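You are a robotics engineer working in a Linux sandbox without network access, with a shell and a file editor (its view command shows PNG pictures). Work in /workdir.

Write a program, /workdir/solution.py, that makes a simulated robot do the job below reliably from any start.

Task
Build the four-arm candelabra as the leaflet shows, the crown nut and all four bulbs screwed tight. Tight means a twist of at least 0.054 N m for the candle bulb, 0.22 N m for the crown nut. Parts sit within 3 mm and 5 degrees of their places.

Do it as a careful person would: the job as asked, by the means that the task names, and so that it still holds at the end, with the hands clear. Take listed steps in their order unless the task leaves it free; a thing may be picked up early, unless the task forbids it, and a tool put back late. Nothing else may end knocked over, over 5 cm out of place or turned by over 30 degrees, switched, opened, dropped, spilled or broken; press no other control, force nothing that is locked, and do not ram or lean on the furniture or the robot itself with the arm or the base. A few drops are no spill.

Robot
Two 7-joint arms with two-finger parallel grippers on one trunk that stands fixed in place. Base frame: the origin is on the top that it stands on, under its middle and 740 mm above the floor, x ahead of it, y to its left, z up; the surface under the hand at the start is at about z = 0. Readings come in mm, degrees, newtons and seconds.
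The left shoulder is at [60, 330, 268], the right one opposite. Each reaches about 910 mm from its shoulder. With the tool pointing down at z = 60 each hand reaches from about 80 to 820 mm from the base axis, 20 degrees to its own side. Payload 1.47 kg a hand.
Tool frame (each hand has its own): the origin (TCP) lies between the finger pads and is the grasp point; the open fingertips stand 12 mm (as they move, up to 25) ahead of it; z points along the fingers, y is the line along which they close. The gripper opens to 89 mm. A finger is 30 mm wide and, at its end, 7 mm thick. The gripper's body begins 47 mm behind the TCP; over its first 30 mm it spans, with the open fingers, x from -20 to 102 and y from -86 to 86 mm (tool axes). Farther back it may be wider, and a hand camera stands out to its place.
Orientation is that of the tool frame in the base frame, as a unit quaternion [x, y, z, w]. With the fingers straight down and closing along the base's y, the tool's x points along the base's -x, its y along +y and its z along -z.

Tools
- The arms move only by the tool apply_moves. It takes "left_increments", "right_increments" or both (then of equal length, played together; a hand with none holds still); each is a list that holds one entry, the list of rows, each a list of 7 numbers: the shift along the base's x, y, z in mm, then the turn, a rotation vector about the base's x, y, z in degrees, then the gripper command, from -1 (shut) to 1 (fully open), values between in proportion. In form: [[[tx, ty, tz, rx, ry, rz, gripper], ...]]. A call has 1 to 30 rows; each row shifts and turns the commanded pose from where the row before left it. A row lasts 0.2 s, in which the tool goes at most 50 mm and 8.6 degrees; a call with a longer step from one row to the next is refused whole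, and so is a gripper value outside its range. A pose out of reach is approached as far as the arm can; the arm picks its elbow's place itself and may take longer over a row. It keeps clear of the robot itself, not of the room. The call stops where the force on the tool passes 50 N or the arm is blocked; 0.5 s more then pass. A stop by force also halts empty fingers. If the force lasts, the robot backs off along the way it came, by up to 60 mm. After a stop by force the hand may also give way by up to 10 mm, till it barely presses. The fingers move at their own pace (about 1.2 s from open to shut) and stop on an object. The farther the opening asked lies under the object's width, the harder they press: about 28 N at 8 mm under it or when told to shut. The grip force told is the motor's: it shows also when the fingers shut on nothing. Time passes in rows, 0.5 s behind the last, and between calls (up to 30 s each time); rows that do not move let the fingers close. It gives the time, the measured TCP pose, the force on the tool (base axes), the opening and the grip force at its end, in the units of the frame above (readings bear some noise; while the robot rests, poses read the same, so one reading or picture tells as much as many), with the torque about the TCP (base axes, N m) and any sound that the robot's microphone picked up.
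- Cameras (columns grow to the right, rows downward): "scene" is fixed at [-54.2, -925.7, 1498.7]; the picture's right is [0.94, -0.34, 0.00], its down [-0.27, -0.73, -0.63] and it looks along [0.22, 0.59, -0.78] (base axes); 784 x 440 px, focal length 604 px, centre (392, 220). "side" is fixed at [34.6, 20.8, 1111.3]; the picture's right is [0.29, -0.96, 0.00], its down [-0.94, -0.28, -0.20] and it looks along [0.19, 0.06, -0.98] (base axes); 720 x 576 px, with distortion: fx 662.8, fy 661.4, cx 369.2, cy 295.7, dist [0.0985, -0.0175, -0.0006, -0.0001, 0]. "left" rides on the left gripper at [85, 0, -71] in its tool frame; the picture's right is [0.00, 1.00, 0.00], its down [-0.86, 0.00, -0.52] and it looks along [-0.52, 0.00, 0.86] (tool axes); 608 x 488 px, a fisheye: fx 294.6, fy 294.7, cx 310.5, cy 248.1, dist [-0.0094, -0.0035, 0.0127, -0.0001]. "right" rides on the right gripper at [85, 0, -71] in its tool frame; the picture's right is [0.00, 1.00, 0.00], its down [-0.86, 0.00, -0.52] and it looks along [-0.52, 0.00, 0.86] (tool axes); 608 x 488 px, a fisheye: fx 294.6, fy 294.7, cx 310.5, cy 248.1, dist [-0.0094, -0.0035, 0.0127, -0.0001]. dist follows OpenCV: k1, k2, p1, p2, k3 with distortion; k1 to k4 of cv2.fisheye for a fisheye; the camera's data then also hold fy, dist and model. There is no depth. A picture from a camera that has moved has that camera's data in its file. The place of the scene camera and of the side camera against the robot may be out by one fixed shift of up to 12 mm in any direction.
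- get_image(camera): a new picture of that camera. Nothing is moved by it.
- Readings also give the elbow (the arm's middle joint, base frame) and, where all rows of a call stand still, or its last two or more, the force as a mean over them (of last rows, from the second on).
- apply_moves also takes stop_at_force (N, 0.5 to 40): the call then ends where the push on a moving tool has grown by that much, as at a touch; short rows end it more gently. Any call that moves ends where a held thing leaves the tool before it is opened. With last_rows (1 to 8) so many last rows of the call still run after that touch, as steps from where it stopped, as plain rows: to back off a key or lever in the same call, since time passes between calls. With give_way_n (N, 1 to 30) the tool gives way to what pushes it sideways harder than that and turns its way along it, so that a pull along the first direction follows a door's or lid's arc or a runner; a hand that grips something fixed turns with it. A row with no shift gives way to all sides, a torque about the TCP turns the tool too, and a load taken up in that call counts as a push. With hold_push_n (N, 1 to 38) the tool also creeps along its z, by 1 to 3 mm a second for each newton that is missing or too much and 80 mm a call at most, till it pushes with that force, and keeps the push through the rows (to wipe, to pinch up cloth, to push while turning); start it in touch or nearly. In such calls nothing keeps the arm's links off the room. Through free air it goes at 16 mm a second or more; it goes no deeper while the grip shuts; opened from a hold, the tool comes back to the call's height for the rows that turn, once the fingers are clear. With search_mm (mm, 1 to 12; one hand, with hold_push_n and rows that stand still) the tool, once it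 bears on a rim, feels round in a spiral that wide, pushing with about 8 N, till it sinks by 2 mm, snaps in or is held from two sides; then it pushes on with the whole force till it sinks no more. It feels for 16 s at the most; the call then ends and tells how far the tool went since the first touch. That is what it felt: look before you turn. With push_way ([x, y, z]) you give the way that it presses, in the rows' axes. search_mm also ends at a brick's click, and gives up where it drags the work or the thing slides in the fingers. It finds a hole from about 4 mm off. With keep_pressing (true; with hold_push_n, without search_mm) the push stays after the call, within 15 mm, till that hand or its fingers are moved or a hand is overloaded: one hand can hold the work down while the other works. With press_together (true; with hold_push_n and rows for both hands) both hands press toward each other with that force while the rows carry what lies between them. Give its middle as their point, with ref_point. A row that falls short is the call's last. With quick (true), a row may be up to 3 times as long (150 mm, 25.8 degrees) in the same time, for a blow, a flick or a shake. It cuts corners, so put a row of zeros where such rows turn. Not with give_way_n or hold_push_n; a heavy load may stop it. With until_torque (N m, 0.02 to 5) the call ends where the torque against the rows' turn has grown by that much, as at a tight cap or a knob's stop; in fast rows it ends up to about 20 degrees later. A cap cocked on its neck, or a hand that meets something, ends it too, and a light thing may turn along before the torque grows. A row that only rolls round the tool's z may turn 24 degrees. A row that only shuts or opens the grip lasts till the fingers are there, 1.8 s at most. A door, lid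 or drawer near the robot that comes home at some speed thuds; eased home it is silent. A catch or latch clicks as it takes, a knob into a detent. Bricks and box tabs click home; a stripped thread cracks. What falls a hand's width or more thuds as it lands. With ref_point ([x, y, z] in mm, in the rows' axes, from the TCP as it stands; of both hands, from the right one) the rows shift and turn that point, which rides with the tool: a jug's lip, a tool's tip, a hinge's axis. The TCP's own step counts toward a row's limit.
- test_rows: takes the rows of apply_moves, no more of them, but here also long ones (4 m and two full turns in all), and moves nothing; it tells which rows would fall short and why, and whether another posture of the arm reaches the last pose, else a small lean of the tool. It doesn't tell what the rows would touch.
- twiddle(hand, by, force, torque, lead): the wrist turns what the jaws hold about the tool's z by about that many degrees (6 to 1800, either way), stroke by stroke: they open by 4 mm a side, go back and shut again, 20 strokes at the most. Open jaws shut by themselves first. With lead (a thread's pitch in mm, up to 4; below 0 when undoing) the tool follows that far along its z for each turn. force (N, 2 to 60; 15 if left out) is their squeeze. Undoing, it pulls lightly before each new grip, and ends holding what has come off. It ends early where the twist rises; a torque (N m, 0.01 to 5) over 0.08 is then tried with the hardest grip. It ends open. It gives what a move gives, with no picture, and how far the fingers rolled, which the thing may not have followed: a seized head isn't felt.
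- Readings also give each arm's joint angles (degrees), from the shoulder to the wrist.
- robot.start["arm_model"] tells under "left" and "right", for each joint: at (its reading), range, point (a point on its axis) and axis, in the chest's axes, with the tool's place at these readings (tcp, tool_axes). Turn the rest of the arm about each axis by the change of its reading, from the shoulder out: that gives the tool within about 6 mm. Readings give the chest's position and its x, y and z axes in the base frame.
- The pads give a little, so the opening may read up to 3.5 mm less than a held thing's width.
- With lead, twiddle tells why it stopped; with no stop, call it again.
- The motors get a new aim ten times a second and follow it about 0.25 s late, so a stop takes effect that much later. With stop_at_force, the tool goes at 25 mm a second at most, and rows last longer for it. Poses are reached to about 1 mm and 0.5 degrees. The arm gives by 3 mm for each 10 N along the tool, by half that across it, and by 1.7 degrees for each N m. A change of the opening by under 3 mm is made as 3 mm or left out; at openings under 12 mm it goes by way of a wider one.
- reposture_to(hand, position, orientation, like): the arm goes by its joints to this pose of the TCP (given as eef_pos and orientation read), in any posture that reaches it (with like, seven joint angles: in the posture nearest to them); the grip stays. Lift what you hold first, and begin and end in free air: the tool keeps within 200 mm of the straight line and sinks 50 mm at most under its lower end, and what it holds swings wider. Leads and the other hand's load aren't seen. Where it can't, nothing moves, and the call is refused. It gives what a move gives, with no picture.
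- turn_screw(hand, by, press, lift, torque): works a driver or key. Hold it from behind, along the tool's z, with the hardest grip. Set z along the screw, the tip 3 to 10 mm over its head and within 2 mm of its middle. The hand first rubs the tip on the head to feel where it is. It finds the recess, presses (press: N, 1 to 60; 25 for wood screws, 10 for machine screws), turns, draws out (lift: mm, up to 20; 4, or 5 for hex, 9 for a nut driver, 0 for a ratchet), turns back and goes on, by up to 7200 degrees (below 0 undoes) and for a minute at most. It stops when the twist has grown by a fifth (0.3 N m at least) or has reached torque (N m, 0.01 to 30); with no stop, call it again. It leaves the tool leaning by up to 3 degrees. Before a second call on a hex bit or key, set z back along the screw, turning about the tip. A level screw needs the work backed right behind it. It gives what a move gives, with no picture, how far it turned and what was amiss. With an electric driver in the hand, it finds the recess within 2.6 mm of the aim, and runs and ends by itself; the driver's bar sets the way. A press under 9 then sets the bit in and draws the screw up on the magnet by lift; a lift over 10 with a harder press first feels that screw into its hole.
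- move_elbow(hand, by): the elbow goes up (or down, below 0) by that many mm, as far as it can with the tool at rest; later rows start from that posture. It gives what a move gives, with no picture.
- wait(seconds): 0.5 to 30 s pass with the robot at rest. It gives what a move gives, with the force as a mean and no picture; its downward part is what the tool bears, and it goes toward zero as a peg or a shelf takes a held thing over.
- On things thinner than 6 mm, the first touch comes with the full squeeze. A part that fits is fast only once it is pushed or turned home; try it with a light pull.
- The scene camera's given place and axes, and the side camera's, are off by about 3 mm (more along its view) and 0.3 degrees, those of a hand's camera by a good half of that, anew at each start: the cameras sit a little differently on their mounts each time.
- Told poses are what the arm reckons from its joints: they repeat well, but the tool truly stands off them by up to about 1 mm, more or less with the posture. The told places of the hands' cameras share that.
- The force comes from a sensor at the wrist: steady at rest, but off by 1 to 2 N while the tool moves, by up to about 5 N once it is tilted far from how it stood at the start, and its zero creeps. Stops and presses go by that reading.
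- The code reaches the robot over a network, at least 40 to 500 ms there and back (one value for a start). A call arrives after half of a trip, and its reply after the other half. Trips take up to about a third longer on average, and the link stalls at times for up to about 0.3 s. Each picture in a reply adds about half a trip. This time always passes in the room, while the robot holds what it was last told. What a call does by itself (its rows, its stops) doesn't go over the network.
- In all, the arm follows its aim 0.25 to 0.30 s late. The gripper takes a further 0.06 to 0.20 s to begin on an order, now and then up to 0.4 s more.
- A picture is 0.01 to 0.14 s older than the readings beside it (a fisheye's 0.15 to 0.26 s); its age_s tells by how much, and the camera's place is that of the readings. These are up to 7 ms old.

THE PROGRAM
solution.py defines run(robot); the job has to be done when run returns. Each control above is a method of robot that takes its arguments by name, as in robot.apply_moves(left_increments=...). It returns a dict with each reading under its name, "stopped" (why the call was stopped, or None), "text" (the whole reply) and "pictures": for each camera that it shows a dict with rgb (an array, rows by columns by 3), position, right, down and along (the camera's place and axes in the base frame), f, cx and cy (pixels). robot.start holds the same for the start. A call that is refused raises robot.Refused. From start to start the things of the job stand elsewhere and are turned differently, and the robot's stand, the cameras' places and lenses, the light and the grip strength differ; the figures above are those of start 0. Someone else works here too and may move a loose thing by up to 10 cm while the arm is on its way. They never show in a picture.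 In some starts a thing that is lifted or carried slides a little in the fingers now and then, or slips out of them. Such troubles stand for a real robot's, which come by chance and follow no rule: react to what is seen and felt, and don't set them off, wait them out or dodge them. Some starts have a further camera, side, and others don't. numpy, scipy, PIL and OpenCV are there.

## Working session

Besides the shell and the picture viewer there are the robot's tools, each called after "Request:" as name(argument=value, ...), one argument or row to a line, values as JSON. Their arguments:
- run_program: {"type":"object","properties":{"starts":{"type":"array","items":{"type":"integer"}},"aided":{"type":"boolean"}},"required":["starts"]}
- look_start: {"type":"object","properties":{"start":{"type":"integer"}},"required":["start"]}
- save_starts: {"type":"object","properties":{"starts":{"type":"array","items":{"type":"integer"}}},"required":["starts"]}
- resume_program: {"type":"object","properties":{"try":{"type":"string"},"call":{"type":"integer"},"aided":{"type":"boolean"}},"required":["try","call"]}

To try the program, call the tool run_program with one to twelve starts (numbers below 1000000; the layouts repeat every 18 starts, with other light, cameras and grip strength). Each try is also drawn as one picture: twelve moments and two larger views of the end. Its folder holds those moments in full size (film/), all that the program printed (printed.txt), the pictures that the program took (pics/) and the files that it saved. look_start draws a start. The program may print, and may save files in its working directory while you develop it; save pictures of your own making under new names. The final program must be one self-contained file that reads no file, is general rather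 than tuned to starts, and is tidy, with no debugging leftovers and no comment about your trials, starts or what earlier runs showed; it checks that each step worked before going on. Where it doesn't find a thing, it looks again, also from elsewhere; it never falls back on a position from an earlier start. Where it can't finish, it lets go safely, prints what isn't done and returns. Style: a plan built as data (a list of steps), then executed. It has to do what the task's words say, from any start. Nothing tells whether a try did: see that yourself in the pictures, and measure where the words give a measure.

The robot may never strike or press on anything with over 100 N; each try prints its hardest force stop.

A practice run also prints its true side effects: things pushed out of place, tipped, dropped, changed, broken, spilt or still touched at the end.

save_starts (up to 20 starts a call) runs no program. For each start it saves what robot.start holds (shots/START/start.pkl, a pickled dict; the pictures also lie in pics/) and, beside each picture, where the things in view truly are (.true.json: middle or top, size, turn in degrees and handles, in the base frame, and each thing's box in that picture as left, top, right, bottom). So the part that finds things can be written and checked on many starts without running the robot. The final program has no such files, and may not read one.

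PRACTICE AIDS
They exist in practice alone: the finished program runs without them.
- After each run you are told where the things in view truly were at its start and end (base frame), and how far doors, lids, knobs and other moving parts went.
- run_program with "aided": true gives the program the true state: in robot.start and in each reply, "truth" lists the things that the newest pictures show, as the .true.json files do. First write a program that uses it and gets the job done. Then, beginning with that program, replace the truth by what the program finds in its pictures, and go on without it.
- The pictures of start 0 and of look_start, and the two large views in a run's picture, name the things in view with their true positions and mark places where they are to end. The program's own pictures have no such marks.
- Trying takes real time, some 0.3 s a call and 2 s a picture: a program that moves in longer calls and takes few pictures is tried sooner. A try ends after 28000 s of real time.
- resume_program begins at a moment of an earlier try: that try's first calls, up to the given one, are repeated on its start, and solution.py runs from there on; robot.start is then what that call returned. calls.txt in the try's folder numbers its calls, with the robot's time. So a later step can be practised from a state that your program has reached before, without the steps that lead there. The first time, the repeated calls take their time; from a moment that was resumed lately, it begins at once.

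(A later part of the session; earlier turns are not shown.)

Request:
run_program(
  starts=[0,11,12,13,14,15,16,17],
)

```text
start 0: the program ran to its end; ended at 1630 s after 709 calls; force stops 0; side effects: none; picture: runs/028_start0/film.png
truly, at the start (base frame, mm): candelabra stand middle [327.0, 80.0, 55.0], turned -72.0 degrees; candelabra arm middle [408.0, 494.0, 54.0], turned 169.0 degrees; enamel drip cup middle [209.0, 514.0, 7.0], turned -101.0 degrees; candle sleeve middle [470.0, 32.0, 19.0], turned -80.0 degrees; candelabra arm middle [396.0, 435.0, 54.0], turned 169.0 degrees; enamel drip cup middle [153.0, 408.0, 7.0], turned -115.0 degrees; candle sleeve middle [340.0, -88.0, 19.0], turned -114.0 degrees; candelabra arm middle [385.0, 377.0, 54.0], turned 169.0 degrees; enamel drip cup middle [140.0, 229.0, 7.0], turned -115.0 degrees; candle sleeve middle [331.0, -194.0, 19.0], turned -91.0 degrees; candelabra arm middle [373.0, 318.0, 54.0], turned 169.0 degrees; enamel drip cup middle [315.0, 218.0, 7.0], turned -85.0 degrees; candle sleeve middle [239.0, -206.0, 19.0], turned -80.0 degrees; candle bulb middle [448.0, -119.0, 51.0], turned 79.0 degrees; candle bulb middle [437.0, -178.0, 51.0], turned 79.0 degrees; candle bulb middle [426.0, -237.0, 51.0], turned 79.0 degrees
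truly, at the end (base frame, mm): candelabra stand middle [327.0, 79.0, 55.0], turned -72.0 degrees; candelabra arm middle [348.0, 14.0, 104.0], turned -73.0 degrees; enamel drip cup middle [294.0, 183.0, 111.0], turned -8.0 degrees; candle sleeve middle [294.0, 183.0, 127.0], turned -108.0 degrees; candelabra arm middle [307.0, 145.0, 104.0], turned 107.0 degrees; enamel drip cup middle [360.0, -25.0, 111.0], turned 35.0 degrees; candle sleeve middle [224.0, 47.0, 127.0], turned -80.0 degrees; candelabra arm middle [392.0, 100.0, 104.0], turned 18.0 degrees; enamel drip cup middle [224.0, 47.0, 111.0], turned -22.0 degrees; candle sleeve middle [360.0, -25.0, 127.0], turned 76.0 degrees; candelabra arm middle [262.0, 59.0, 104.0], turned -163.0 degrees; enamel drip cup middle [431.0, 113.0, 111.0], turned 128.0 degrees; candle sleeve middle [431.0, 113.0, 127.0], turned -16.0 degrees; candle bulb middle [359.0, -25.0, 173.0], turned 158.0 degrees; candle bulb middle [295.0, 183.0, 172.0], turned -36.0 degrees; candle bulb middle [223.0, 47.0, 173.0], turned 172.0 degrees
The candelabra is built.

start 11: the program ran to its end; ended at 1871 s after 1117 calls; force stops 0; side effects: none; picture: runs/028_start11/film.png
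truly, at the start (base frame, mm): candelabra stand middle [358.0, 116.0, 55.0], turned -23.0 degrees; candelabra arm middle [418.0, 529.0, 54.0], turned 170.0 degrees; enamel drip cup middle [126.0, 446.0, 7.0], turned -109.0 degrees; candle sleeve middle [233.0, -62.0, 19.0], turned -60.0 degrees; candelabra arm middle [407.0, 470.0, 54.0], turned 170.0 degrees; enamel drip cup middle [232.0, 441.0, 7.0], turned -106.0 degrees; candle sleeve middle [362.0, -88.0, 19.0], turned -117.0 degrees; candelabra arm middle [396.0, 411.0, 54.0], turned 170.0 degrees; enamel drip cup middle [152.0, 227.0, 7.0], turned -58.0 degrees; candle sleeve middle [311.0, -195.0, 19.0], turned -112.0 degrees; candelabra arm middle [385.0, 352.0, 54.0], turned 170.0 degrees; enamel drip cup middle [265.0, 297.0, 7.0], turned -66.0 degrees; candle sleeve middle [294.0, -251.0, 19.0], turned -69.0 degrees; candle bulb middle [452.0, -105.0, 51.0], turned 92.0 degrees; candle bulb middle [454.0, -165.0, 51.0], turned 92.0 degrees; candle bulb middle [456.0, -225.0, 51.0], turned 92.0 degrees
truly, at the end (base frame, mm): candelabra stand middle [358.0, 116.0, 55.0], turned -23.0 degrees; candelabra arm middle [418.0, 528.0, 55.0], turned 169.0 degrees; enamel drip cup middle [126.0, 446.0, 7.0], turned -109.0 degrees; candle sleeve middle [233.0, -62.0, 19.0], turned -60.0 degrees; candelabra arm middle [294.0, 143.0, 103.0], turned 157.0 degrees; enamel drip cup middle [232.0, 441.0, 7.0], turned -106.0 degrees; candle sleeve middle [362.0, -88.0, 19.0], turned -117.0 degrees; candelabra arm middle [384.0, 180.0, 103.0], turned 67.0 degrees; enamel drip cup middle [152.0, 227.0, 7.0], turned -58.0 degrees; candle sleeve middle [311.0, -195.0, 19.0], turned -112.0 degrees; candelabra arm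 middle [331.0, 53.0, 103.0], turned -113.0 degrees; enamel drip cup middle [265.0, 297.0, 7.0], turned -66.0 degrees; candle sleeve middle [294.0, -251.0, 19.0], turned -69.0 degrees; candle bulb middle [452.0, -105.0, 51.0], turned 92.0 degrees; candle bulb middle [454.0, -165.0, 51.0], turned 92.0 degrees; candle bulb middle [456.0, -225.0, 51.0], turned 92.0 degrees
set in arm 4: the arm has moved between the fingers
set in arm 4: the arm has moved between the fingers
set in arm 4: the arm has moved between the fingers
set in arm 4: the arm could not be brought to a seat as it was held
set in arm 4: the arm has moved between the fingers
set in arm 4: the arm has moved between the fingers
set in arm 4: the arm has moved between the fingers
set in arm 4: the arm has moved between the fingers
set in arm 4: the arm has moved between the fingers
Not done: set in arm 4; set on the crown nut; screw the crown nut tight; set on drip cup 1; set on drip cup 2; set on drip cup 3; set on drip cup 4; set on sleeve 1; set on sleeve 2; set on sleeve 3; set on sleeve 4; set in bulb 1; screw bulb 1 tight; set in bulb 2; screw bulb 2 tight; set in bulb 3; screw bulb 3 tight; set in bulb 4; screw bulb 4 tight

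start 12: the program ran to its end; ended at 1953 s after 801 calls; force stops 0; side effects: none; picture: runs/028_start12/film.png
truly, at the start (base frame, mm): candelabra stand middle [307.0, -8.0, 55.0], turned -55.0 degrees; candelabra arm middle [366.0, 369.0, 54.0], turned -177.0 degrees; enamel drip cup middle [234.0, 456.0, 7.0], turned -65.0 degrees; candle sleeve middle [264.0, -188.0, 19.0], turned -99.0 degrees; candelabra arm middle [368.0, 309.0, 54.0], turned -178.0 degrees; enamel drip cup middle [197.0, 340.0, 7.0], turned -110.0 degrees; candle sleeve middle [301.0, -267.0, 19.0], turned -104.0 degrees; candelabra arm middle [371.0, 249.0, 54.0], turned -178.0 degrees; enamel drip cup middle [143.0, 203.0, 7.0], turned -57.0 degrees; candle sleeve middle [347.0, -322.0, 19.0], turned -74.0 degrees; candelabra arm middle [374.0, 189.0, 54.0], turned -178.0 degrees; enamel drip cup middle [226.0, 177.0, 7.0], turned -83.0 degrees; candle sleeve middle [292.0, -375.0, 19.0], turned -90.0 degrees; candle bulb middle [440.0, -175.0, 51.0], turned 90.0 degrees; candle bulb middle [440.0, -235.0, 51.0], turned 90.0 degrees; candle bulb middle [440.0, -295.0, 51.0], turned 90.0 degrees
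truly, at the end (base frame, mm): candelabra stand middle [308.0, -8.0, 55.0], turned -55.0 degrees; candelabra arm middle [347.0, -64.0, 104.0], turned -55.0 degrees; enamel drip cup middle [245.0, 81.0, 111.0], turned 76.0 degrees; candle sleeve middle [396.0, 55.0, 127.0], turned 8.0 degrees; candelabra arm middle [268.0, 48.0, 104.0], turned 125.0 degrees; enamel drip cup middle [219.0, -72.0, 111.0], turned 158.0 degrees; candle sleeve middle [219.0, -72.0, 127.0], turned 111.0 degrees; candelabra arm middle [363.0, 32.0, 104.0], turned 35.0 degrees; enamel drip cup middle [371.0, -97.0, 111.0], turned 24.0 degrees; candle sleeve middle [371.0, -97.0, 127.0], turned -24.0 degrees; candelabra arm middle [252.0, -48.0, 104.0], turned -144.0 degrees; enamel drip cup middle [396.0, 55.0, 111.0], turned -61.0 degrees; candle sleeve middle [245.0, 81.0, 127.0], turned 90.0 degrees; candle bulb middle [244.0, 81.0, 172.0], turned 22.0 degrees; candle bulb middle [219.0, -72.0, 172.0], turned -128.0 degrees; candle bulb middle [371.0, -97.0, 173.0], turned -8.0 degrees
set in arm 2: the arm has moved between the fingers
The candelabra is built.

start 13: the program ran to its end; ended at 1717 s after 748 calls; force stops 0; side effects: none; picture: runs/028_start13/film.png
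truly, at the start (base frame, mm): candelabra stand middle [255.0, 23.0, 55.0], turned -34.0 degrees; candelabra arm middle [326.0, 395.0, 54.0], turned -179.0 degrees; enamel drip cup middle [199.0, 462.0, 7.0], turned -94.0 degrees; candle sleeve middle [179.0, -146.0, 19.0], turned -63.0 degrees; candelabra arm middle [327.0, 335.0, 54.0], turned -179.0 degrees; enamel drip cup middle [175.0, 383.0, 7.0], turned -121.0 degrees; candle sleeve middle [265.0, -173.0, 19.0], turned -80.0 degrees; candelabra arm middle [328.0, 275.0, 54.0], turned -179.0 degrees; enamel drip cup middle [113.0, 209.0, 7.0], turned -78.0 degrees; candle sleeve middle [291.0, -275.0, 19.0], turned -110.0 degrees; candelabra arm middle [328.0, 215.0, 54.0], turned -179.0 degrees; enamel drip cup middle [188.0, 193.0, 7.0], turned -82.0 degrees; candle sleeve middle [192.0, -340.0, 19.0], turned -86.0 degrees; candle bulb middle [387.0, -151.0, 51.0], turned 95.0 degrees; candle bulb middle [393.0, -211.0, 51.0], turned 95.0 degrees; candle bulb middle [398.0, -271.0, 51.0], turned 95.0 degrees
truly, at the end (base frame, mm): candelabra stand middle [255.0, 24.0, 55.0], turned -35.0 degrees; candelabra arm middle [311.0, -16.0, 104.0], turned -36.0 degrees; enamel drip cup middle [166.0, 86.0, 111.0], turned 156.0 degrees; candle sleeve middle [317.0, 113.0, 127.0], turned 39.0 degrees; candelabra arm middle [294.0, 80.0, 104.0], turned 55.0 degrees; enamel drip cup middle [193.0, -66.0, 111.0], turned 174.0 degrees; candle sleeve middle [193.0, -66.0, 127.0], turned -146.0 degrees; candelabra arm middle [199.0, 63.0, 104.0], turned 145.0 degrees; enamel drip cup middle [317.0, 113.0, 111.0], turned -158.0 degrees; candle sleeve middle [344.0, -39.0, 127.0], turned 80.0 degrees; candelabra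 arm middle [216.0, -33.0, 104.0], turned -125.0 degrees; enamel drip cup middle [344.0, -39.0, 111.0], turned -88.0 degrees; candle sleeve middle [165.0, 86.0, 127.0], turned -62.0 degrees; candle bulb middle [317.0, 113.0, 173.0], turned 18.0 degrees; candle bulb middle [166.0, 87.0, 173.0], turned -45.0 degrees; candle bulb middle [193.0, -66.0, 172.0], turned 32.0 degrees
The candelabra is built.

start 14: the program ran to its end; ended at 1267 s after 851 calls; force stops 0; side effects: candel arm is still touched; picture: runs/028_start14/film.png
truly, at the start (base frame, mm): candelabra stand middle [379.0, 181.0, 55.0], turned -115.0 degrees; candelabra arm middle [712.0, 446.0, 54.0], turned 132.0 degrees; enamel drip cup middle [502.0, 594.0, 7.0], turned -170.0 degrees; candle sleeve middle [242.0, 96.0, 19.0], turned -169.0 degrees; candelabra arm middle [667.0, 406.0, 54.0], turned 132.0 degrees; enamel drip cup middle [440.0, 478.0, 7.0], turned -139.0 degrees; candle sleeve middle [187.0, 11.0, 19.0], turned -135.0 degrees; candelabra arm middle [623.0, 366.0, 54.0], turned 132.0 degrees; enamel drip cup middle [376.0, 439.0, 7.0], turned -150.0 degrees; candle sleeve middle [103.0, 53.0, 19.0], turned -127.0 degrees; candelabra arm middle [578.0, 326.0, 54.0], turned 132.0 degrees; enamel drip cup middle [428.0, 336.0, 7.0], turned -153.0 degrees; candle sleeve middle [78.0, -83.0, 19.0], turned -125.0 degrees; candle bulb middle [311.0, 8.0, 51.0], turned 61.0 degrees; candle bulb middle [282.0, -44.0, 51.0], turned 61.0 degrees; candle bulb middle [253.0, -97.0, 51.0], turned 61.0 degrees
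truly, at the end (base frame, mm): candelabra stand middle [379.0, 181.0, 55.0], turned -115.0 degrees; candelabra arm middle [276.0, 468.0, 328.0], turned -89.0 degrees; enamel drip cup middle [502.0, 594.0, 7.0], turned -170.0 degrees; candle sleeve middle [242.0, 96.0, 19.0], turned -169.0 degrees; candelabra arm middle [316.0, 210.0, 103.0], turned 155.0 degrees; enamel drip cup middle [440.0, 478.0, 7.0], turned -139.0 degrees; candle sleeve middle [187.0, 11.0, 19.0], turned -135.0 degrees; candelabra arm middle [408.0, 244.0, 103.0], turned 65.0 degrees; enamel drip cup middle [376.0, 439.0, 7.0], turned -150.0 degrees; candle sleeve middle [103.0, 53.0, 19.0], turned -127.0 degrees; candelabra arm middle [349.0, 118.0, 103.0], turned -115.0 degrees; enamel drip cup middle [428.0, 336.0, 7.0], turned -153.0 degrees; candle sleeve middle [78.0, -83.0, 19.0], turned -125.0 degrees; candle bulb middle [311.0, 8.0, 51.0], turned 61.0 degrees; candle bulb middle [282.0, -44.0, 51.0], turned 61.0 degrees; candle bulb middle [253.0, -97.0, 51.0], turned 61.0 degrees
set in arm 4: the arm has moved between the fingers
set in arm 4: there is no free ground for the arm
set in arm 4: the arm could not be brought to a seat as it was held
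set in arm 4: the arm could not be brought to a seat as it was held
set in arm 4: the arm could not be brought to a seat as it was held
set in arm 4: the arm is not where it was
set in arm 4: the arm has moved between the fingers
set in arm 4: there is no free ground for the arm
set in arm 4: there is no free ground for the arm
Not done: set in arm 4; set on the crown nut; screw the crown nut tight; set on drip cup 1; set on drip cup 2; set on drip cup 3; set on drip cup 4; set on sleeve 1; set on sleeve 2; set on sleeve 3; set on sleeve 4; set in bulb 1; screw bulb 1 tight; set in bulb 2; screw bulb 2 tight; set in bulb 3; screw bulb 3 tight; set in bulb 4; screw bulb 4 tight

start 15: the program ran to its end; ended at 1976 s after 795 calls; force stops 0; side effects: none; picture: runs/028_start15/film.png
truly, at the start (base frame, mm): candelabra stand middle [363.0, 103.0, 55.0], turned -60.0 degrees; candelabra arm middle [398.0, 431.0, 54.0], turned 172.0 degrees; enamel drip cup middle [172.0, 453.0, 7.0], turned -121.0 degrees; candle sleeve middle [264.0, -113.0, 19.0], turned -64.0 degrees; candelabra arm middle [389.0, 372.0, 54.0], turned 172.0 degrees; enamel drip cup middle [248.0, 443.0, 7.0], turned -89.0 degrees; candle sleeve middle [337.0, -134.0, 19.0], turned -103.0 degrees; candelabra arm middle [380.0, 312.0, 54.0], turned 172.0 degrees; enamel drip cup middle [202.0, 345.0, 7.0], turned -107.0 degrees; candle sleeve middle [226.0, -255.0, 19.0], turned -123.0 degrees; candelabra arm middle [372.0, 253.0, 54.0], turned 172.0 degrees; enamel drip cup middle [128.0, 165.0, 7.0], turned -116.0 degrees; candle sleeve middle [304.0, -301.0, 19.0], turned -103.0 degrees; candle bulb middle [457.0, -60.0, 51.0], turned 78.0 degrees; candle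 bulb middle [445.0, -118.0, 51.0], turned 78.0 degrees; candle bulb middle [432.0, -177.0, 51.0], turned 78.0 degrees
truly, at the end (base frame, mm): candelabra stand middle [363.0, 102.0, 55.0], turned -61.0 degrees; candelabra arm middle [396.0, 43.0, 104.0], turned -61.0 degrees; enamel drip cup middle [416.0, 7.0, 111.0], turned 120.0 degrees; candle sleeve middle [311.0, 199.0, 127.0], turned 25.0 degrees; candelabra arm middle [330.0, 163.0, 104.0], turned 118.0 degrees; enamel drip cup middle [459.0, 154.0, 111.0], turned -16.0 degrees; candle sleeve middle [417.0, 7.0, 127.0], turned -13.0 degrees; candelabra arm middle [423.0, 135.0, 104.0], turned 28.0 degrees; enamel drip cup middle [268.0, 49.0, 111.0], turned 72.0 degrees; candle sleeve middle [459.0, 155.0, 127.0], turned 176.0 degrees; candelabra arm middle [303.0, 69.0, 104.0], turned -151.0 degrees; enamel drip cup middle [311.0, 198.0, 111.0], turned -59.0 degrees; candle sleeve middle [268.0, 49.0, 127.0], turned 119.0 degrees; candle bulb middle [416.0, 7.0, 173.0], turned 169.0 degrees; candle bulb middle [267.0, 49.0, 173.0], turned -11.0 degrees; candle bulb middle [459.0, 155.0, 172.0], turned -43.0 degrees
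screw the crown nut tight: the crown nut did not get tight
The candelabra is built.

start 16: the program ran to its end; ended at 1799 s after 724 calls; force stops 0; side effects: none; picture: runs/028_start16/film.png
truly, at the start (base frame, mm): candelabra stand middle [290.0, 8.0, 55.0], turned -23.0 degrees; candelabra arm middle [323.0, 452.0, 54.0], turned -170.0 degrees; enamel drip cup middle [116.0, 450.0, 7.0], turned -70.0 degrees; candle sleeve middle [225.0, -174.0, 19.0], turned -85.0 degrees; candelabra arm middle [333.0, 393.0, 54.0], turned -170.0 degrees; enamel drip cup middle [200.0, 380.0, 7.0], turned -89.0 degrees; candle sleeve middle [274.0, -143.0, 19.0], turned -61.0 degrees; candelabra arm middle [343.0, 334.0, 54.0], turned -170.0 degrees; enamel drip cup middle [119.0, 179.0, 7.0], turned -70.0 degrees; candle sleeve middle [225.0, -279.0, 19.0], turned -72.0 degrees; candelabra arm middle [354.0, 275.0, 54.0], turned -170.0 degrees; enamel drip cup middle [197.0, 260.0, 7.0], turned -100.0 degrees; candle sleeve middle [223.0, -230.0, 19.0], turned -87.0 degrees; candle bulb middle [370.0, -185.0, 51.0], turned 85.0 degrees; candle bulb middle [364.0, -245.0, 51.0], turned 85.0 degrees; candle bulb middle [359.0, -305.0, 51.0], turned 85.0 degrees
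truly, at the end (base frame, mm): candelabra stand middle [290.0, 7.0, 55.0], turned -23.0 degrees; candelabra arm middle [226.0, 34.0, 104.0], turned 157.0 degrees; enamel drip cup middle [248.0, -94.0, 111.0], turned 179.0 degrees; candle sleeve middle [189.0, 50.0, 127.0], turned 41.0 degrees; candelabra arm middle [316.0, 71.0, 104.0], turned 67.0 degrees; enamel drip cup middle [190.0, 50.0, 111.0], turned -82.0 degrees; candle sleeve middle [390.0, -35.0, 127.0], turned -23.0 degrees; candelabra arm middle [263.0, -56.0, 104.0], turned -113.0 degrees; enamel drip cup middle [390.0, -35.0, 111.0], turned -94.0 degrees; candle sleeve middle [332.0, 108.0, 127.0], turned -140.0 degrees; candelabra arm middle [353.0, -20.0, 104.0], turned -23.0 degrees; enamel drip cup middle [332.0, 108.0, 111.0], turned -63.0 degrees; candle sleeve middle [248.0, -93.0, 127.0], turned -20.0 degrees; candle bulb middle [247.0, -93.0, 172.0], turned 18.0 degrees; candle bulb middle [332.0, 108.0, 173.0], turned 169.0 degrees; candle bulb middle [189.0, 50.0, 173.0], turned -177.0 degrees
The candelabra is built.

start 17: the program ran to its end; ended at 1922 s after 868 calls; force stops 0; side effects: none; picture: runs/028_start17/film.png
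truly, at the start (base frame, mm): candelabra stand middle [315.0, 22.0, 55.0], turned -76.0 degrees; candelabra arm middle [412.0, 369.0, 54.0], turned -175.0 degrees; enamel drip cup middle [162.0, 409.0, 7.0], turned -53.0 degrees; candle sleeve middle [319.0, -100.0, 19.0], turned -60.0 degrees; candelabra arm middle [416.0, 309.0, 54.0], turned -175.0 degrees; enamel drip cup middle [146.0, 209.0, 7.0], turned -62.0 degrees; candle sleeve middle [273.0, -299.0, 19.0], turned -92.0 degrees; candelabra arm middle [421.0, 250.0, 54.0], turned -175.0 degrees; enamel drip cup middle [257.0, 256.0, 7.0], turned -85.0 degrees; candle sleeve middle [220.0, -325.0, 19.0], turned -87.0 degrees; candelabra arm middle [426.0, 190.0, 54.0], turned -175.0 degrees; enamel drip cup middle [247.0, 170.0, 7.0], turned -108.0 degrees; candle sleeve middle [327.0, -300.0, 19.0], turned -84.0 degrees; candle bulb middle [442.0, -156.0, 51.0], turned 77.0 degrees; candle bulb middle [428.0, -215.0, 51.0], turned 77.0 degrees; candle bulb middle [415.0, -273.0, 51.0], turned 77.0 degrees
truly, at the end (base frame, mm): candelabra stand middle [379.0, 2.0, 55.0], turned -76.0 degrees; candelabra arm middle [395.0, -65.0, 104.0], turned -76.0 degrees; enamel drip cup middle [405.0, -105.0, 111.0], turned -85.0 degrees; candle sleeve middle [484.0, 28.0, 127.0], turned -152.0 degrees; candelabra arm middle [362.0, 68.0, 104.0], turned 104.0 degrees; enamel drip cup middle [273.0, -24.0, 111.0], turned -78.0 degrees; candle sleeve middle [273.0, -24.0, 127.0], turned -106.0 degrees; candelabra arm middle [445.0, 18.0, 104.0], turned 14.0 degrees; enamel drip cup middle [352.0, 107.0, 111.0], turned -85.0 degrees; candle sleeve middle [404.0, -104.0, 127.0], turned -164.0 degrees; candelabra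 arm middle [312.0, -14.0, 104.0], turned -167.0 degrees; enamel drip cup middle [485.0, 28.0, 111.0], turned -121.0 degrees; candle sleeve middle [352.0, 107.0, 127.0], turned 21.0 degrees; candle bulb middle [352.0, 108.0, 172.0], turned -28.0 degrees; candle bulb middle [405.0, -104.0, 173.0], turned 2.0 degrees; candle bulb middle [273.0, -24.0, 172.0], turned -72.0 degrees
The candelabra is built.
```

```bash
cd /workdir; grep -v "^   \. \|# pic" runs/028_start11/log.txt | awk '/STEP set in arm 3/{p=1} p' | cut -c1-190 | head -90
```

```text
STEP set in arm 3 0
TAKE arm left [406.9 470.1  54.6] [445.4 462.9  61.6 169.5  -0.3   2.5] 31.82
   MEASURE 0.62 [454.2 462.1  36. ] [ -2.7   0.7 169.5]
   MEASURE 0.69 [453.6 462.   36. ] [ -2.6   0.4 169.4]
   GAUGE 36 arm 0.68 [ 0.3 -0.1 -0. ] [ 0.1 -0.   0. ]
SET arm 2 [330.4 128.2 109.4 157.1  -0.7   0.4] 2.88
   GAUGE 37 arm 0.7 [0.  0.1 0. ] [ 0.1  0.  -0. ]
   TRACK 0.82 [ 0.4 -0.   0. ] 0.14
   SIGHT 0.84 [-0.1 -0.1  0. ]
   GAUGE 38 arm 0.62 [-0.   0.1  0. ] [-0. -0. -0.]
   SIGHT 0.84 [-0.1 -0.1  0. ]
   TOUCH [ 0.3  0.6 20.2]
   PRESSED [-0.6  0.2  3.9]
   PRESSED [-0.7  0.2  0.4]
   STAYED arm 0.73 0.69 [ 0.3  0.3 -0.3]
STEP set in arm 4 0
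TAKE arm left [417.7 529.   54.9] [455.  522.3  64.9 349.7   0.6 -17.1] 35.23
   MEASURE 0.57 [465.  520.5  36. ] [ -3.6   0.  169.3]
   MEASURE 0.6 [465.  520.4  36. ] [ -3.4   0.2 169.3]
   GAUGE 42 arm 0.23 [-0.2 -0.2  0. ] [ 0.1 -0.   0. ]
   ASIDE 43 0.86 [0.9 0.  0.3] [0.  0.5 0. ]
   OWN 44 0.24 [ 0.  -0.1  0.1] [-0.1  0.4 -0. ]
SET arm 0 [386.1 104.7 112.6 157.4  -0.2 -15.3] 4.89
   GAUGE 45 arm 0.24 [0.1 0.  0. ] [-0.1 -0.   0. ]
FAILED set in arm 4 the arm has moved between the fingers
   TRACK 0.8 [-1.3 -0.2  0. ] 0.27
SURVEY [('leaflet', array([600. , 100. , 134.7]), 0), ('arm rack', array([402., 437.,  23.]), -9), ('bulb rack', array([ 458., -200.,   14.]), -177), ('stand', array([356.9, 116.9,  54.4]), 
STEP set in arm 4 1
   ASIDE 52 0.89 [1.3 0.  0.1] [ 0.  -0.3  0. ]
   OWN 53 0.18 [0.2 0.  0.3] [-0.  -0.4  0. ]
SET arm 0 [384.7 105.2 112.9 157.7  -0.2 -14.9] 4.83
   GAUGE 54 arm 0.18 [-0.1  0.   0. ] [ 0. -0. -0.]
FAILED set in arm 4 the arm has moved between the fingers
   TRACK 0.78 [-0.9  0.4  0. ] 0.01
SURVEY [('leaflet', array([600. , 100. , 134.7]), 0), ('arm rack', array([402., 437.,  23.]), -9), ('bulb rack', array([ 458., -200.,   14.]), -177), ('stand', array([356.2, 117.6,  54.4]), 
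STEP set in arm 4 2
   ASIDE 60 0.85 [ 0.9  0.  -0. ] [ 0.  -0.1  0. ]
   OWN 61 0.22 [0.1 0.  0.1] [ 0.  -0.1 -0. ]
SET arm 0 [384.  106.  113.  157.7  -0.2 -14.8] 4.8
   GAUGE 62 arm 0.2 [-0.1  0.   0. ] [ 0.  0. -0.]
FAILED set in arm 4 the arm has moved between the fingers
   ASIDE 63 0.86 [ 0.7  0.  -0.1] [ 0. -0.  0.]
   OWN 64 0.26 [-0.1  0.1 -0.1] [-0.1 -0.1  0. ]
   TOUCH [0.1 0.2 4.5]
   PRESSED [0.3 0.3 3.5]
   TRACK 0.74 [0.6 0.  0. ] -0.28
SURVEY [('leaflet', array([600. , 100. , 134.7]), 0), ('arm rack', array([402., 437.,  23.]), -9), ('bulb rack', array([ 451., -193.,   14.]), -177), ('stand', array([356.8, 117.4,  54.4]), 
STEP set in arm 4 3
TAKE arm left [416.9 530.5  56.2] [454.2 523.6  65.2 349.4   0.9 -15.6] 35.34
   MEASURE 0.57 [465.5 520.9  36. ] [ -2.6  -0.5 169.1]
   MEASURE 0.51 [465.6 520.8  36. ] [ -2.   -0.1 169.2]
   GAUGE 79 arm 0.11 [ 0.4  0.  -0. ] [-0.1 -0.  -0. ]
   SLID 0.22 [ 1.  -0.   1.6] [0.1 3.4 0. ]
   ASIDE 80 0.87 [ 0.3 -0.  -3.9] [-0. -1. -0.]
   OWN 81 0.25 [-0.5  0.1 -3.9] [ 0.  -1.1  0. ]
   TOUCH [ 0.2 -0.1 17.8]
   PRESSED [ 0.8 -0.4  1.6]
   PRESSED [ 0.5 -0.4  1.7]
FAILED set in arm 4 the arm could not be brought to a seat as it was held
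   TRACK 0.76 [ 0.4 -0.3  0. ] 0.09
SURVEY [('leaflet', array([600. , 100. , 134.7]), 0), ('arm rack', array([402., 437.,  23.]), -9), ('bulb rack', array([ 451., -193.,   14.]), -177), ('stand', array([357. , 116.9,  54.4]), 
STEP set in arm 4 4
TAKE arm left [419.2 529.4  55.1] [456.4 522.3  65.  349.1   0.7 -16.9] 35.76
   MEASURE 0.65 [466.1 519.8  36. ] [ -3.4  -0.1 168.9]
   MEASURE 0.56 [466.2 520.1  36. ] [ -3.1  -0.  168.9]
   GAUGE 96 arm 0.15 [-0.1 -0.3  0. ] [0.1 0.  0. ]
   SLID 0.27 [-0.1 -0.4 -0.2] [-0.   0.5 -0. ]
   ASIDE 97 0.89 [ 1.  -0.  -0.2] [ 0.   0.2 -0. ]
   OWN 98 0.21 [ 0.2 -0.1 -0.3] [-0.1 -0.  -0.1]
SET arm 0 [384.8 105.1 112.4 157.3  -0.3 -14.8] 4.94
   GAUGE 99 arm 0.18 [-0.1  0.   0. ] [-0.1  0.  -0. ]
FAILED set in arm 4 the arm has moved between the fingers
   TRACK 0.79 [-0.1  0.1  0. ] 0.12
SURVEY [('leaflet', array([600. , 100. , 134.7]), 0), ('arm rack', array([402., 437.,  23.]), -9), ('bulb rack', array([ 451., -193.,   14.]), -177), ('stand', array([356.9, 117. ,  54.4]), 
STEP set in arm 4 5
   ASIDE 106 0.87 [0.4 0.  0.7] [0. 0. 0.]
   OWN 107 0.23 [-0.   0.1  0.6] [-0.  0.  0.]
SET arm 0 [384.9 105.3 112.9 157.5  -0.3 -14.9] 4.81
   GAUGE 108 arm 0.2 [ 0.1  0.  -0. ] [-0. -0.  0.]
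FAILED set in arm 4 the arm has moved between the fingers
   ASIDE 109 0.85 [ 0.9  0.  -0.3] [ 0.  -0.1 -0. ]
   OWN 110 0.24 [ 0.   0.1 -0.3] [-0.  -0.1  0.1]
   TOUCH [-0.1 -0.2  3.7]
   PRESSED [-0.4 -0.3  0.8]
   TRACK 0.74 [-0.3 -0.3  0. ] -0.06
SURVEY [('leaflet', array([590. , 100. , 134.7]), 0), ('arm rack', array([402., 437.,  23.]), -12), ('bulb rack', array([ 458., -193.,   14.]), 3), ('stand', array([356.5, 116.9,  54.4]), -2
STEP set in arm 4 6
TAKE arm left [418.3 528.9  55.7] [455.6 522.1  65.1 349.6   0.3 -16.2] 35.29
   MEASURE 0.62 [465.8 519.6  36. ] [ -3.    0.2 169. ]
   MEASURE 0.55 [465.7 519.7  36. ] [ -3.    0.2 169. ]
```

```bash
cd /workdir; grep -v "^   \. \|# pic" runs/028_start14/log.txt | awk '/STEP set in arm 4/{p=1} p' | cut -c1-170 | head -50; echo; grep -v "^   \. \|# pic" runs/028_start12/log.txt | awk '/STEP set in arm 2/{p=1} p' | cut -c1-170 | head -30;  echo; grep -v "^   \. \|# pic" runs/028_start15/log.txt | awk '/STEP screw the crown/{p=1} p' | cut -c1-170 | head -24
```

```text
STEP set in arm 4 0
TAKE arm left [712.6 446.   54.8] [738.  417.7  64.9 311.8  -0.1 -17.3] 35.51
   MEASURE 0.55 [744.3 409.5  36. ] [ -2.8   1.1 131.4]
   MEASURE 0.62 [744.3 409.9  36. ] [ -2.7   1.  131.5]
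   GAUGE 37 arm 0.22 [-0.3  0.   0. ] [ 0.1 -0.   0. ]
   ASIDE 38 0.83 [-0.1 -0.  -0.1] [ 0.   0.1 -0. ]
   OWN 39 0.27 [-0.2  0.1 -0.4] [0.  0.1 0.1]
SET arm 0 [406.9 168.  111.8 154.9  -0.1 -15. ] 4.94
   GAUGE 40 arm 0.24 [0. 0. 0.] [-0.  0. -0.]
FAILED set in arm 4 the arm has moved between the fingers
   TRACK 0.64 [-1.1  1.4  0. ] 0.27
SURVEY [('leaflet', array([560. ,   0. , 134.7]), -45), ('arm rack', array([647., 381.,  23.]), -45), ('bulb rack', array([269., -74.,  14.]), 153), ('stand', array([378.
STEP set in arm 4 1
   ASIDE 44 0.81 [ 0.4 -0.   0.5] [-0.  -2.3 -0. ]
   OWN 45 0.31 [0.5 0.  0.7] [-0.1 -2.4  0. ]
   TOUCH [ 0.7  0.  20.4]
   PRESSED [ 0.5  0.3 20.4]
   SEARCHED [-1.   2.3 12.7]
   TOUCH [ 1.5  0.7 20.5]
   PRESSED [ 1.7  1.  20.5]
   SEARCHED [ 0.5  3.2 13.1]
   TOUCH [ 0.4  1.6 20. ]
   PRESSED [ 0.8  1.8 19.9]
   SEARCHED [-0.8  3.7 12.8]
FAILED set in arm 4 there is no free ground for the arm
   TRACK 0.58 [-0.2  0.7  0. ] 0.17
SURVEY [('leaflet', array([560. ,   0. , 134.7]), -45), ('arm rack', array([647., 381.,  23.]), -45), ('bulb rack', array([269., -74.,  14.]), 153), ('stand', array([378.
STEP set in arm 4 2
   ASIDE 47 0.84 [0.8 0.  0.4] [ 0.  -6.1 -0. ]
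   OWN 48 0.43 [ 0.8  0.  -0.4] [ 0.2 -6.2 -0. ]
   TOUCH [ 1.  -0.1  6.5]
   PRESSED [ 1.1 -0.4  4.1]
   PRESSED [ 1.2 -0.4  3.6]
FAILED set in arm 4 the arm could not be brought to a seat as it was held
   TRACK 0.74 [ 0.5 -1.9  0. ] -0.48
SURVEY [('leaflet', array([560. ,   0. , 134.7]), -45), ('arm rack', array([647., 381.,  23.]), -48), ('bulb rack', array([269., -67.,  14.]), -30), ('stand', array([378.
STEP set in arm 4 3
TAKE arm left [714.2 446.9  55.6] [739.6 418.8  65.1 311.9  -0.7 -16.4] 35.51
   MEASURE 0.51 [745.7 409.4  36. ] [ -2.3   0.9 131.2]
   MEASURE 0.57 [745.5 409.8  36. ] [ -2.    0.6 131.2]
   GAUGE 60 arm 0.13 [-0.1  0.1 -0. ] [ 0.1  0.  -0. ]
   ASIDE 61 0.82 [-0.6 -0.  -2.4] [-0.  -0.6  0. ]
   OWN 62 0.29 [-0.5  0.2 -2.2] [ 0.3 -0.5  0.1]
   TOUCH [ 0.1  0.6 11. ]
   PRESSED [ 0.4  0.6 10.5]
   SEARCHED [-0.8  3.3  3.1]
FAILED set in arm 4 the arm could not be brought to a seat as it was held
   TRACK 0.73 [ 0.6 -0.1  0. ] 0.09
SURVEY [('leaflet', array([560. ,   0. , 134.7]), -45), ('arm rack', array([647., 388.,  23.]), -48), ('bulb rack', array([269., -74.,  14.]), 153), ('stand', array([378.
STEP set in arm 4 4

STEP set in arm 2 0
TAKE arm left [371.1 248.8  54.9] [410.2 250.6  61.7 182.6   0.2   2.2] 30.99
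   MEASURE 0.64 [419.5 251.   36. ] [   3.4   -0.1 -177.6]
   MEASURE 0.69 [419.2 251.4  36. ] [   3.2   -0.4 -177.4]
   GAUGE 30 arm 0.61 [-0.4  0.   0. ] [-0.  0.  0.]
SET arm 0 [331.2   8.8 109.2  35.4   0.3  -0.7] 2.27
   GAUGE 31 arm 0.43 [ 0.2 -0.1 -0. ] [-0.1 -0.   0. ]
   SLID 0.62 [ 0.  -0.1  0.1] [-0.   4.3 -0. ]
FAILED set in arm 2 the arm has moved between the fingers
   TRACK 0.75 [-0.   0.7  0. ] 0.64
SURVEY [('leaflet', array([580. , -40. , 134.7]), 0), ('arm rack', array([374., 283.,  23.]), -174), ('bulb rack', array([ 444., -270.,   14.]), 0), ('stand', array([307.
STEP set in arm 2 1
   ASIDE 38 0.78 [-0.3  0.   1.3] [ 0.   2.3 -0. ]
   OWN 39 0.52 [-0.7 -0.1  0.9] [-0.2  2.2  0.2]
SET arm 0 [328.8   8.5 110.1  36.2  -0.2  -6.8] 3.01
   GAUGE 40 arm 0.54 [0.  0.1 0. ] [-0.2  0.   0. ]
   TRACK 0.76 [-0.3 -0.5  0. ] -0.44
   SIGHT 0.65 [-0.1 -0.   0. ]
   GAUGE 41 arm 0.64 [ 0.1 -0.1  0. ] [0. 0. 0.]
   SIGHT 0.7 [ 0.  -0.1  0. ]
   TOUCH [ 0.1 -0.1  0.8]
   STAYED arm 0.76 0.69 [ 0.6 -0.6 -1. ]
STEP set in arm 3 0
TAKE arm left [368.6 308.8  54.7] [407.7 310.6  61.6 182.5  -0.    2.3] 31.68
   MEASURE 0.62 [416.5 311.1  36. ] [   3.6   -0.6 -177.4]
   MEASURE 0.67 [416.5 311.4  36. ] [   3.4   -0.6 -177.4]
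   GAUGE 45 arm 0.56 [-0.2 -0.  -0. ] [0.2 0.  0. ]
SET arm 1 [291.   15.8 108.9 125.6   0.6  -0.6] 3.03
   GAUGE 46 arm 0.68 [-0.1  0.1  0. ] [-0. -0.  0.]
   TRACK 0.77 [ 0.  -0.2  0. ] -0.09

STEP screw the crown nut tight 0
   TWIDDLED 5.23 None 940.0
   TWIDDLED 2.33 None 900.0
   TWIDDLED 1.83 the twist at the wrist rose to the torque asked for 205.0
   TWIDDLED 2.03 the twist at the wrist rose to the torque asked for 159.0
   TWIDDLED 0.93 the twist at the wrist rose to the torque asked for 457.0
   TWIDDLED 0.13 the twist at the wrist rose to the torque asked for 275.0
   TWIDDLED 0.43 the twist at the wrist rose to the torque asked for 182.0
FAILED screw the crown nut tight the crown nut did not get tight
   TRACK 0.75 [ 0.4 -0.1  0. ] -0.42
SURVEY [('leaflet', array([600. , 100. , 134.7]), 0), ('arm rack', array([388., 339.,  23.]), 174), ('bulb rack', array([ 437., -144.,   14.]), 168), ('stand', array([363
STEP screw the crown nut tight 1
   TRACK 0.74 [-0.  -0.2  0. ] -0.09
   SIGHT 0.78 [-0.2 -0.5  0. ]
   TWIDDLED 0.35 the twist at the wrist rose to the torque asked for 315.0
   TWIDDLED -0.15 the twist at the wrist rose to the torque asked for 181.0
   TWIDDLED -0.15 the twist at the wrist rose to the torque asked for 1.0
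   STAYED crown nut 0.85 0.97 [-0.4  0.4  1.6]
STEP set on drip cup 1 0
TAKE drip cup left [248.3 443.1   7. ] [248.3 443.1  25.4 195.2  -0.   -0. ] 27.15
   MEASURE 0.8 [248.1 443.3   0. ] [0.  0.  0.3]
   MEASURE 0.82 [247.9 443.3   0. ] [0.  0.  0.2]
   GAUGE 67 drip cup 0.66 [-0.  -0.1  0. ] [-0.  0. -0.]
SET drip cup 0 [458.5 156.5 129.4 269.4   0.4   0.7] 0.08
```

```bash
cd /workdir; ls runs/028_start15 | head -20; grep -h "STAYED crown" runs/02[28]_start*/log.txt | tr '\n' ';'; echo; for s in 0 12 13 16 17; do grep "TWIDDLED" runs/028_start$s/log.txt | sed 's/the twist at the wrist rose to the torque asked for/T/; s/TWIDDLED//' | tr '\n' ';'; echo; done; awk '/STEP set on the crown/{p=1} /STEP set on drip cup 1/{p=0} p' runs/028_start15/log.txt | grep -A14 "TOUCH" | cut -c1-330 | head -40
```

```text
calls.txt
film
film.png
log.txt
pics
printed.txt
shots.pkl
solution.py
   STAYED crown nut 0.74 [ 0.2 -0.   1.9];   STAYED crown nut 0.76 [0.1 0.2 1.2];   STAYED crown nut 0.83 [0.6 0.1 1.1];   STAYED crown nut 0.84 [ 0.  -0.1  1.7];   STAYED crown nut 0.81 [ 0.1 -0.3  1.3];   STAYED crown nut 0.76 [ 0.8 -0.7  1.9];   STAYED crown nut 0.75 0.96 [-0.5  0.3  1.2];   STAYED crown nut 0.64 0.95 [ 0.7 -0.1  0.2];   STAYED crown nut 0.68 0.94 [0.4 0.3 1.4];   STAYED crown nut 0.72 0.94 [ 0.3 -0.   1.2];   STAYED crown nut 0.81 0.95 [-0.3  0.2  1.9];   STAYED crown nut 0.85 0.97 [-0.4  0.4  1.6];   STAYED crown nut 0.78 0.96 [0.4 0.1 1.2];   STAYED crown nut 0.58 0.94 [ 0.2 -0.2  0.4];   STAYED crown nut 0.77 0.94 [-0.1 -0.1  1.7];
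    6.68 None 910.0;    3.48 None 900.0;    2.68 T 138.0;    2.68 T 1.0;    1.73 T 792.0;    1.73 T 1.0;    2.9 T 786.0;    2.7 T 1.0;    3.04 T 781.0;    3.24 T 1.0;    5.79 None 418.0;    4.29 T 365.0;    4.19 T 1.0;
    6.92 None 900.0;    3.72 None 900.0;    2.92 T 145.0;    2.82 T 1.0;    0.71 T 779.0;    0.71 T 1.0;    2.77 T 789.0;    2.77 T 2.0;    2.08 T 782.0;    2.08 T 1.0;    2.41 T 783.0;    2.21 T 0.0;
    7.42 None 900.0;    4.82 None 910.0;    4.12 T 121.0;    4.02 T 1.0;    2.5 T 787.0;    2.1 T 1.0;    3.09 T 781.0;    2.89 T 1.0;    1.27 T 805.0;    1.37 T 0.0;    2.12 T 739.0;    2.02 T 1.0;
    6.14 None 900.0;    1.84 None 910.0;    1.24 T 120.0;    1.14 T 1.0;    1.22 T 781.0;    1.02 T 1.0;    1.4 T 774.0;    1.3 T 1.0;    2.53 T 811.0;    2.53 T 1.0;    1.66 T 784.0;    1.36 T 2.0;
    5.85 None 910.0;    3.15 None 900.0;    2.35 T 146.0;    2.35 T 1.0;    1.52 T 788.0;    1.22 T 1.0;    1.58 T 782.0;    1.58 T 1.0;    1.66 T 793.0;    1.76 T 1.0;    0.7 T 773.0;    0.8 T 1.0;
   TOUCH [0.4 0.1 9.7]
   . 426.4 r apply [ 363.4  102.3  136.1 -275.1    0.8   -0.6] F [ 0.2 -1.8  2. ] Mz -0.03 w 29.1 j [ 91  21 -40 111  18  54 137] {'hold_push_n': 3.5, 'give_way_n': 1.5, 'until_torque': 0.12} 
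   STROKE [0.1 0.6 8.6]
STEP screw the crown nut tight 0
   . 488.6 r twidd [ 363.5  102.7  132.1 -315.     0.7   -0.1] F [ 0.3  0.6 -0.3] Mz -0.03 w 44.4 j [ 96  24 -46 111  22  54 175] {'by': 1080, 'lead': 1.25, 'torque': 0.35} {'fingers rolled': 940.0, 'strokes': 6}
   TWIDDLED 5.23 None 940.0
   . 551.7 r twidd [ 363.4  102.6  129.2 -315.3    0.8   -0.1] F [ 0.   0.4 -0.2] Mz -0.02 w 44.4 j [ 96  24 -45 111  22  53 175] {'by': 1080, 'lead': 1.25, 'torque': 0.35} {'fingers rolled': 900.0, 'strokes': 6}
   TWIDDLED 2.33 None 900.0
   . 594.8 r twidd [ 362.4  102.7  128.7 -180.6   -0.1    0.7] F [ 0.   0.4 -0.2] Mz -0.01 w 44.4 j [ 68  18 -14 112   5  50  52] {'by': 1080, 'lead': 1.25, 'torque': 0.35} {'stopped': 'the twist at the wrist rose to the torque asked for', 'fingers rolled': 205.0, 'strokes': 5}
   TWIDDLED 1.83 the twist at the wrist rose to the torque asked for 205.0
   . 623.1 r twidd [ 363.2  102.8  128.9 -165.6   -0.1    0.5] F [ 0.   0.3 -0.4] Mz -0.02 w 44.1 j [ 58  17  -3 112   1  50  40] {'by': 1080, 'lead': 1.25, 'torque': 0.35} {'stopped': 'the twist at the wrist rose to the torque asked for', 'fingers rolled': 159.0, 'strokes': 4}
   TWIDDLED 2.03 the twist at the wrist rose to the torque asked for 159.0
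   . 700.1 r twidd [363.4 102.5 127.8 -33.4   0.1   0.1] F [ 0.1  0.2 -0.2] Mz -0.02 w 42.3 j [ 29  20  28 112 -12  51 -84] {'by': 1080, 'lead': 1.25, 'torque': 0.35} {'stopped': 'the twist at the wrist rose to the torque asked for', 'fingers rolled': 457.0, 'strokes': 10}
   TWIDDLED 0.93 the twist at the wrist rose to the torque asked for 457.0
   . 736.5 r twidd [ 363.7  102.5  127.  -179.7   -0.1   -0.1] F [ 0.1  0.3 -0.2] Mz -0.03 w 42.3 j [ 45  18  11 112  -4  51  58] {'by': 1080, 'lead': 1.25, 'torque': 0.35} {'stopped': 'the twist at the wrist rose to the torque asked for', 'fingers rolled': 275.0, 'strokes': 5}
```

```bash
cd /workdir; cat dev/dv2.py; cat dev/p2.py; cat dev/ed.py
```

```text
import sys,glob,json,pickle,time
sys.path.insert(0,'/workdir/dev')
def load_src(upto='z'):
    return '\n'.join(open(f).read() for f in sorted(glob.glob('/workdir/src/?_*.py')) if f.split('/')[-1][0]<=upto)
def say(*a): print(*[round(float(x),2) if isinstance(x,float) else x for x in a])
def trace(*a): pass
def keep(*a): pass
import linecache
_s=load_src(); linecache.cache['SRC']=(len(_s),None,_s.splitlines(True),'SRC')
exec(compile(_s,'SRC','exec'))
np.set_printoptions(suppress=True,precision=2,linewidth=170)
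from dv import loadpic,tile
MOUNT0={'right':np.array([-2.2,2.3,3.05,.2,-.24,.03]),'left':np.array([.15,.52,1.15,-.13,-.05,0])}
def pic0(run,n,opening=89.):
    f=glob.glob(f'/workdir/runs/{run:03d}_start0/pics/{n:03d}_[lr]*.png')[0]
    return View(loadpic(f),MOUNT0['left' if 'left' in f else 'right'],opening)
def shots(run):
    d=glob.glob(f'/workdir/runs/{run}')[0]
    S=pickle.load(open(d+'/shots.pkl','rb')); F=sorted([f for f in glob.glob(d+'/pics/*.png') if not f.split('/')[-1].startswith('000_')],key=lambda f:int(f.split('/')[-1].split('_')[0]))
    def get(k):
        s=S[k]; p=dict(s['picture']); p['rgb']=cv2.imread(F[k])[:,:,::-1].copy()
        v=View(p,s['mount'],s['opening']); v.tool=Frame(s['R'],s['p']); v.side=s['side']; v.tag=k; v.file=F[k]; return v
    return get,len(S)
def rect(v,o,ex,ey,xr,yr,s=8,grid=10,gamma=1):
    X,Y=np.meshgrid(np.arange(xr[0],xr[1],1/s),np.arange(yr[1],yr[0],-1/s))
    uv=v.pixels(np.array(o,float)+X[...,None]*np.array(ex)+Y[...,None]*np.array(ey)).astype(np.float32)
    im=cv2.remap((255*(v.rgb[:,:,::-1]/255.)**gamma).astype(np.uint8),uv[...,0],uv[...,1],cv2.INTER_CUBIC)
    if grid:
        o2=im.copy()
        for x in range(int(np.ceil(xr[0]/grid))*grid,int(xr[1]),grid):
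            px=int(round((x-xr[0])*s));cv2.line(o2,(px,0),(px,im.shape[0]),(0,255,0),1);cv2.putText(im,str(x),(px+2,12),0,.4,(255,255,255),1)
        for y in range(int(np.ceil(yr[0]/grid))*grid,int(yr[1]),grid):
            py=int(round((yr[1]-y)*s));cv2.line(o2,(0,py),(im.shape[1],py),(0,255,0),1);cv2.putText(im,str(y),(2,py-2),0,.4,(255,255,255),1)
        im=cv2.addWeighted(im,.75,o2,.25,0)
    return im
def side(v,o,xr,yr,s=8,grid=10,gamma=1):
    d=np.array([o[0],o[1],0.])-v.camera.p;d[2]=0;d/=np.linalg.norm(d)
    return rect(v,[o[0],o[1],0],[d[1],-d[0],0],[0,0,1],xr,yr,s,grid,gamma)
def show(ims,cols): cv2.imwrite('/workdir/v/m.png',tile(ims,cols)); print('written')
PAL=np.array([[60,60,160],[0,200,255],[60,120,170],[200,200,0],[255,255,255],[30,30,30],[150,255,150],[90,90,90]],np.uint8)
def labelled(v):
    o=np.zeros(v.labels.shape+(3,),np.uint8)+np.uint8([200,0,200])
    for k,c in ((0,0),(2,2),(4,6),(6,4),(5,5),(3,3),(1,1),(7,7)): o[v.labels&(1<<k)>0]=PAL[c]
    return o
def bgr(v): return v.rgb[:,:,::-1].copy()

def draw(v,things,size=420,pad=25,gamma=.8,reach=2,full=False):
    E,C,S=outline(v,things); at,n,st,ok=None,None,None,None
    allp=v.pixels(np.vstack([t.skin for t in things])); lo,hi=allp.min(0)-pad,allp.max(0)+pad
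    if full: lo,hi=np.array([0,0]),np.array([608,488])
    c=(lo+hi)/2; s=size/max(hi-lo); M=np.array([[s,0,size/2-s*c[0]],[0,s,size/2-s*c[1]]])
    im=cv2.warpAffine((255*(v.rgb[:,:,::-1]/255.)**gamma).astype(np.uint8),M,(size,size),flags=cv2.INTER_CUBIC)
    if len(E):
        at,n,w=sightings(v,E,C,S,reach); p=v.pixels(E[:,0]); good=(w>0)&(length(at-p)<1.2)
        for q,g,sil in zip(p@M[:,:2].T+M[:,2],good,S): cv2.circle(im,tuple((q*8).round().astype(int).tolist()),10,((0,255,0) if sil else (255,255,0)) if g else (0,0,255) if sil else (255,0,255),-1,cv2.LINE_AA,3)
    return im
SH={s.name:s for s in (ARM,NUT,CUP,SLEEVE,BULB)}
def held_of(run,k):
    s=pickle.load(open(glob.glob(f'/workdir/runs/{run}')[0]+'/shots.pkl','rb'))[k]
    return s['held'] and Thing(SH[s['held'][0]],Frame(s['R'],s['p'])@Frame(*s['held'][1:]))
from dv2 import *
import sys
class FakeRobot:
    class Refused(Exception): pass
    def __init__(s,start): s.start=start
    def wait(s,seconds): return s.start
NAMES={'arm':ARM,'cup':CUP,'sleeve':SLEEVE,'bulb':BULB,'nut':NUT}
def setup(s):
    st=pickle.load(open(f'/workdir/shots/{s}/start.pkl','rb')); c=Cell(st); hands=[Hand(FakeRobot(st),x) for x in('left','right')]
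    T={}
    for f in glob.glob(f'/workdir/shots/{s}/pics/*.true.json'):
        for t in json.load(open(f))['things']: T[tuple(t['centre'])]=t
    for t in T.values():
        C=np.array(t['centre'])*[1,1,0]; n=t['name'].split()[-1]
        if n=='stand': c.stand=standing(C,t['yaw'])
        elif n=='arm':
            y=t['yaw']; c.loose.append(Thing(ARM,standing(C-47.5*way(y),y)@RESTS[ARM]))
        elif n in NAMES: c.loose.append(Thing(NAMES[n],standing(C)@RESTS[NAMES[n]]))
    views=[View(st['pictures'][k]) for k in st['pictures'] if k!='side']
    c.find_furniture(views)
    A=[t for t in c.loose if t.shape is ARM]; B=[t for t in c.loose if t.shape is BULB]
    c.furniture[ARM_RACK]=Thing(ARM_RACK,standing(np.mean([t.frame([45,0,0]*np.ones(3)) for t in A],0)*[1,1,0],A[0].frame.yaw))
    if len(B)==3: B.append(Thing(BULB,standing(2*B[2].frame.p-B[1].frame.p))); c.loose.append(B[-1])
    d=B[1].frame.p-B[0].frame.p
    c.furniture[BULB_RACK]=Thing(BULB_RACK,standing(np.mean([t.frame.p for t in B],0)*[1,1,0],bearing(d)+90))
    return c,hands
def play(c,hands):
    P=Planner(c); out=[]; ok=True
    for h in hands: h.parked=True
    for shape in (ARM,NUT,CUP,SLEEVE,BULB):
        if shape is NUT: c.loose=[t for t in c.loose if t.shape is not NUT]; c.fitted[NUT,0]=0; out.append('N%.1f'%next(P.regrasps(hands,Thing(NUT,c.seat(NUT,0))),[np.inf])[0]); continue
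        for k in range(4):
            things=[t for t in c.loose if t.shape is shape]
            if not things: out.append('?'); c.fitted[shape,c.free_places(shape)[0]]=0; continue
            g=next(P.grasps(hands,things),None)
            if g is None: out.append(shape.name.upper()+'_NOGRASP'); ok=False; c.loose.remove(things[0]); c.fitted[shape,c.free_places(shape)[0]]=0; continue
            cost,(h,th,held,pose)=g; c.loose.remove(th)
            pl=next(P.placements(h,held),None)
            if pl is None: out.append(shape.name.upper()+'_DETOUR'); ok=False; c.fitted[shape,c.free_places(shape)[0]]=0; continue
            c2,(place,tn,p2)=pl
            c.fitted[shape,place]=0
            for x in hands: x.parked=x is not h
            out.append(f'{shape.name[0]}{h.side[0].upper()}{pose[5]:.0f}'+('H' if held.grip.width==18 else ''))
            if shape is BULB and next(P.regrasps(hands,Thing(BULB,c.seat(BULB,place))),None) is None: out[-1]+='_NOSCREW'; ok=False
    return ok,' '.join(out)
if __name__=='__main__':
  for s in sys.argv[1:]:
    t0=time.time(); print(s,*play(*setup(s)),'%.0fs'%(time.time()-t0),flush=True)
def sub(f,a,b):
    f='/workdir/src/'+[x for x in __import__('os').listdir('/workdir/src') if x.startswith(f+'_')][0]
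    s=open(f).read(); assert s.count(a)==1,(f,a,s.count(a)); open(f,'w').write(s.replace(a,b))
def span(f,a,b,new):
    f='/workdir/src/'+[x for x in __import__('os').listdir('/workdir/src') if x.startswith(f+'_')][0]
    s=open(f).read(); assert s.count(a)==1,(f,a,s.count(a)); i=s.index(a); j=s.index(b,i+1) if b else len(s); open(f,'w').write(s[:i]+new+s[j:])
```

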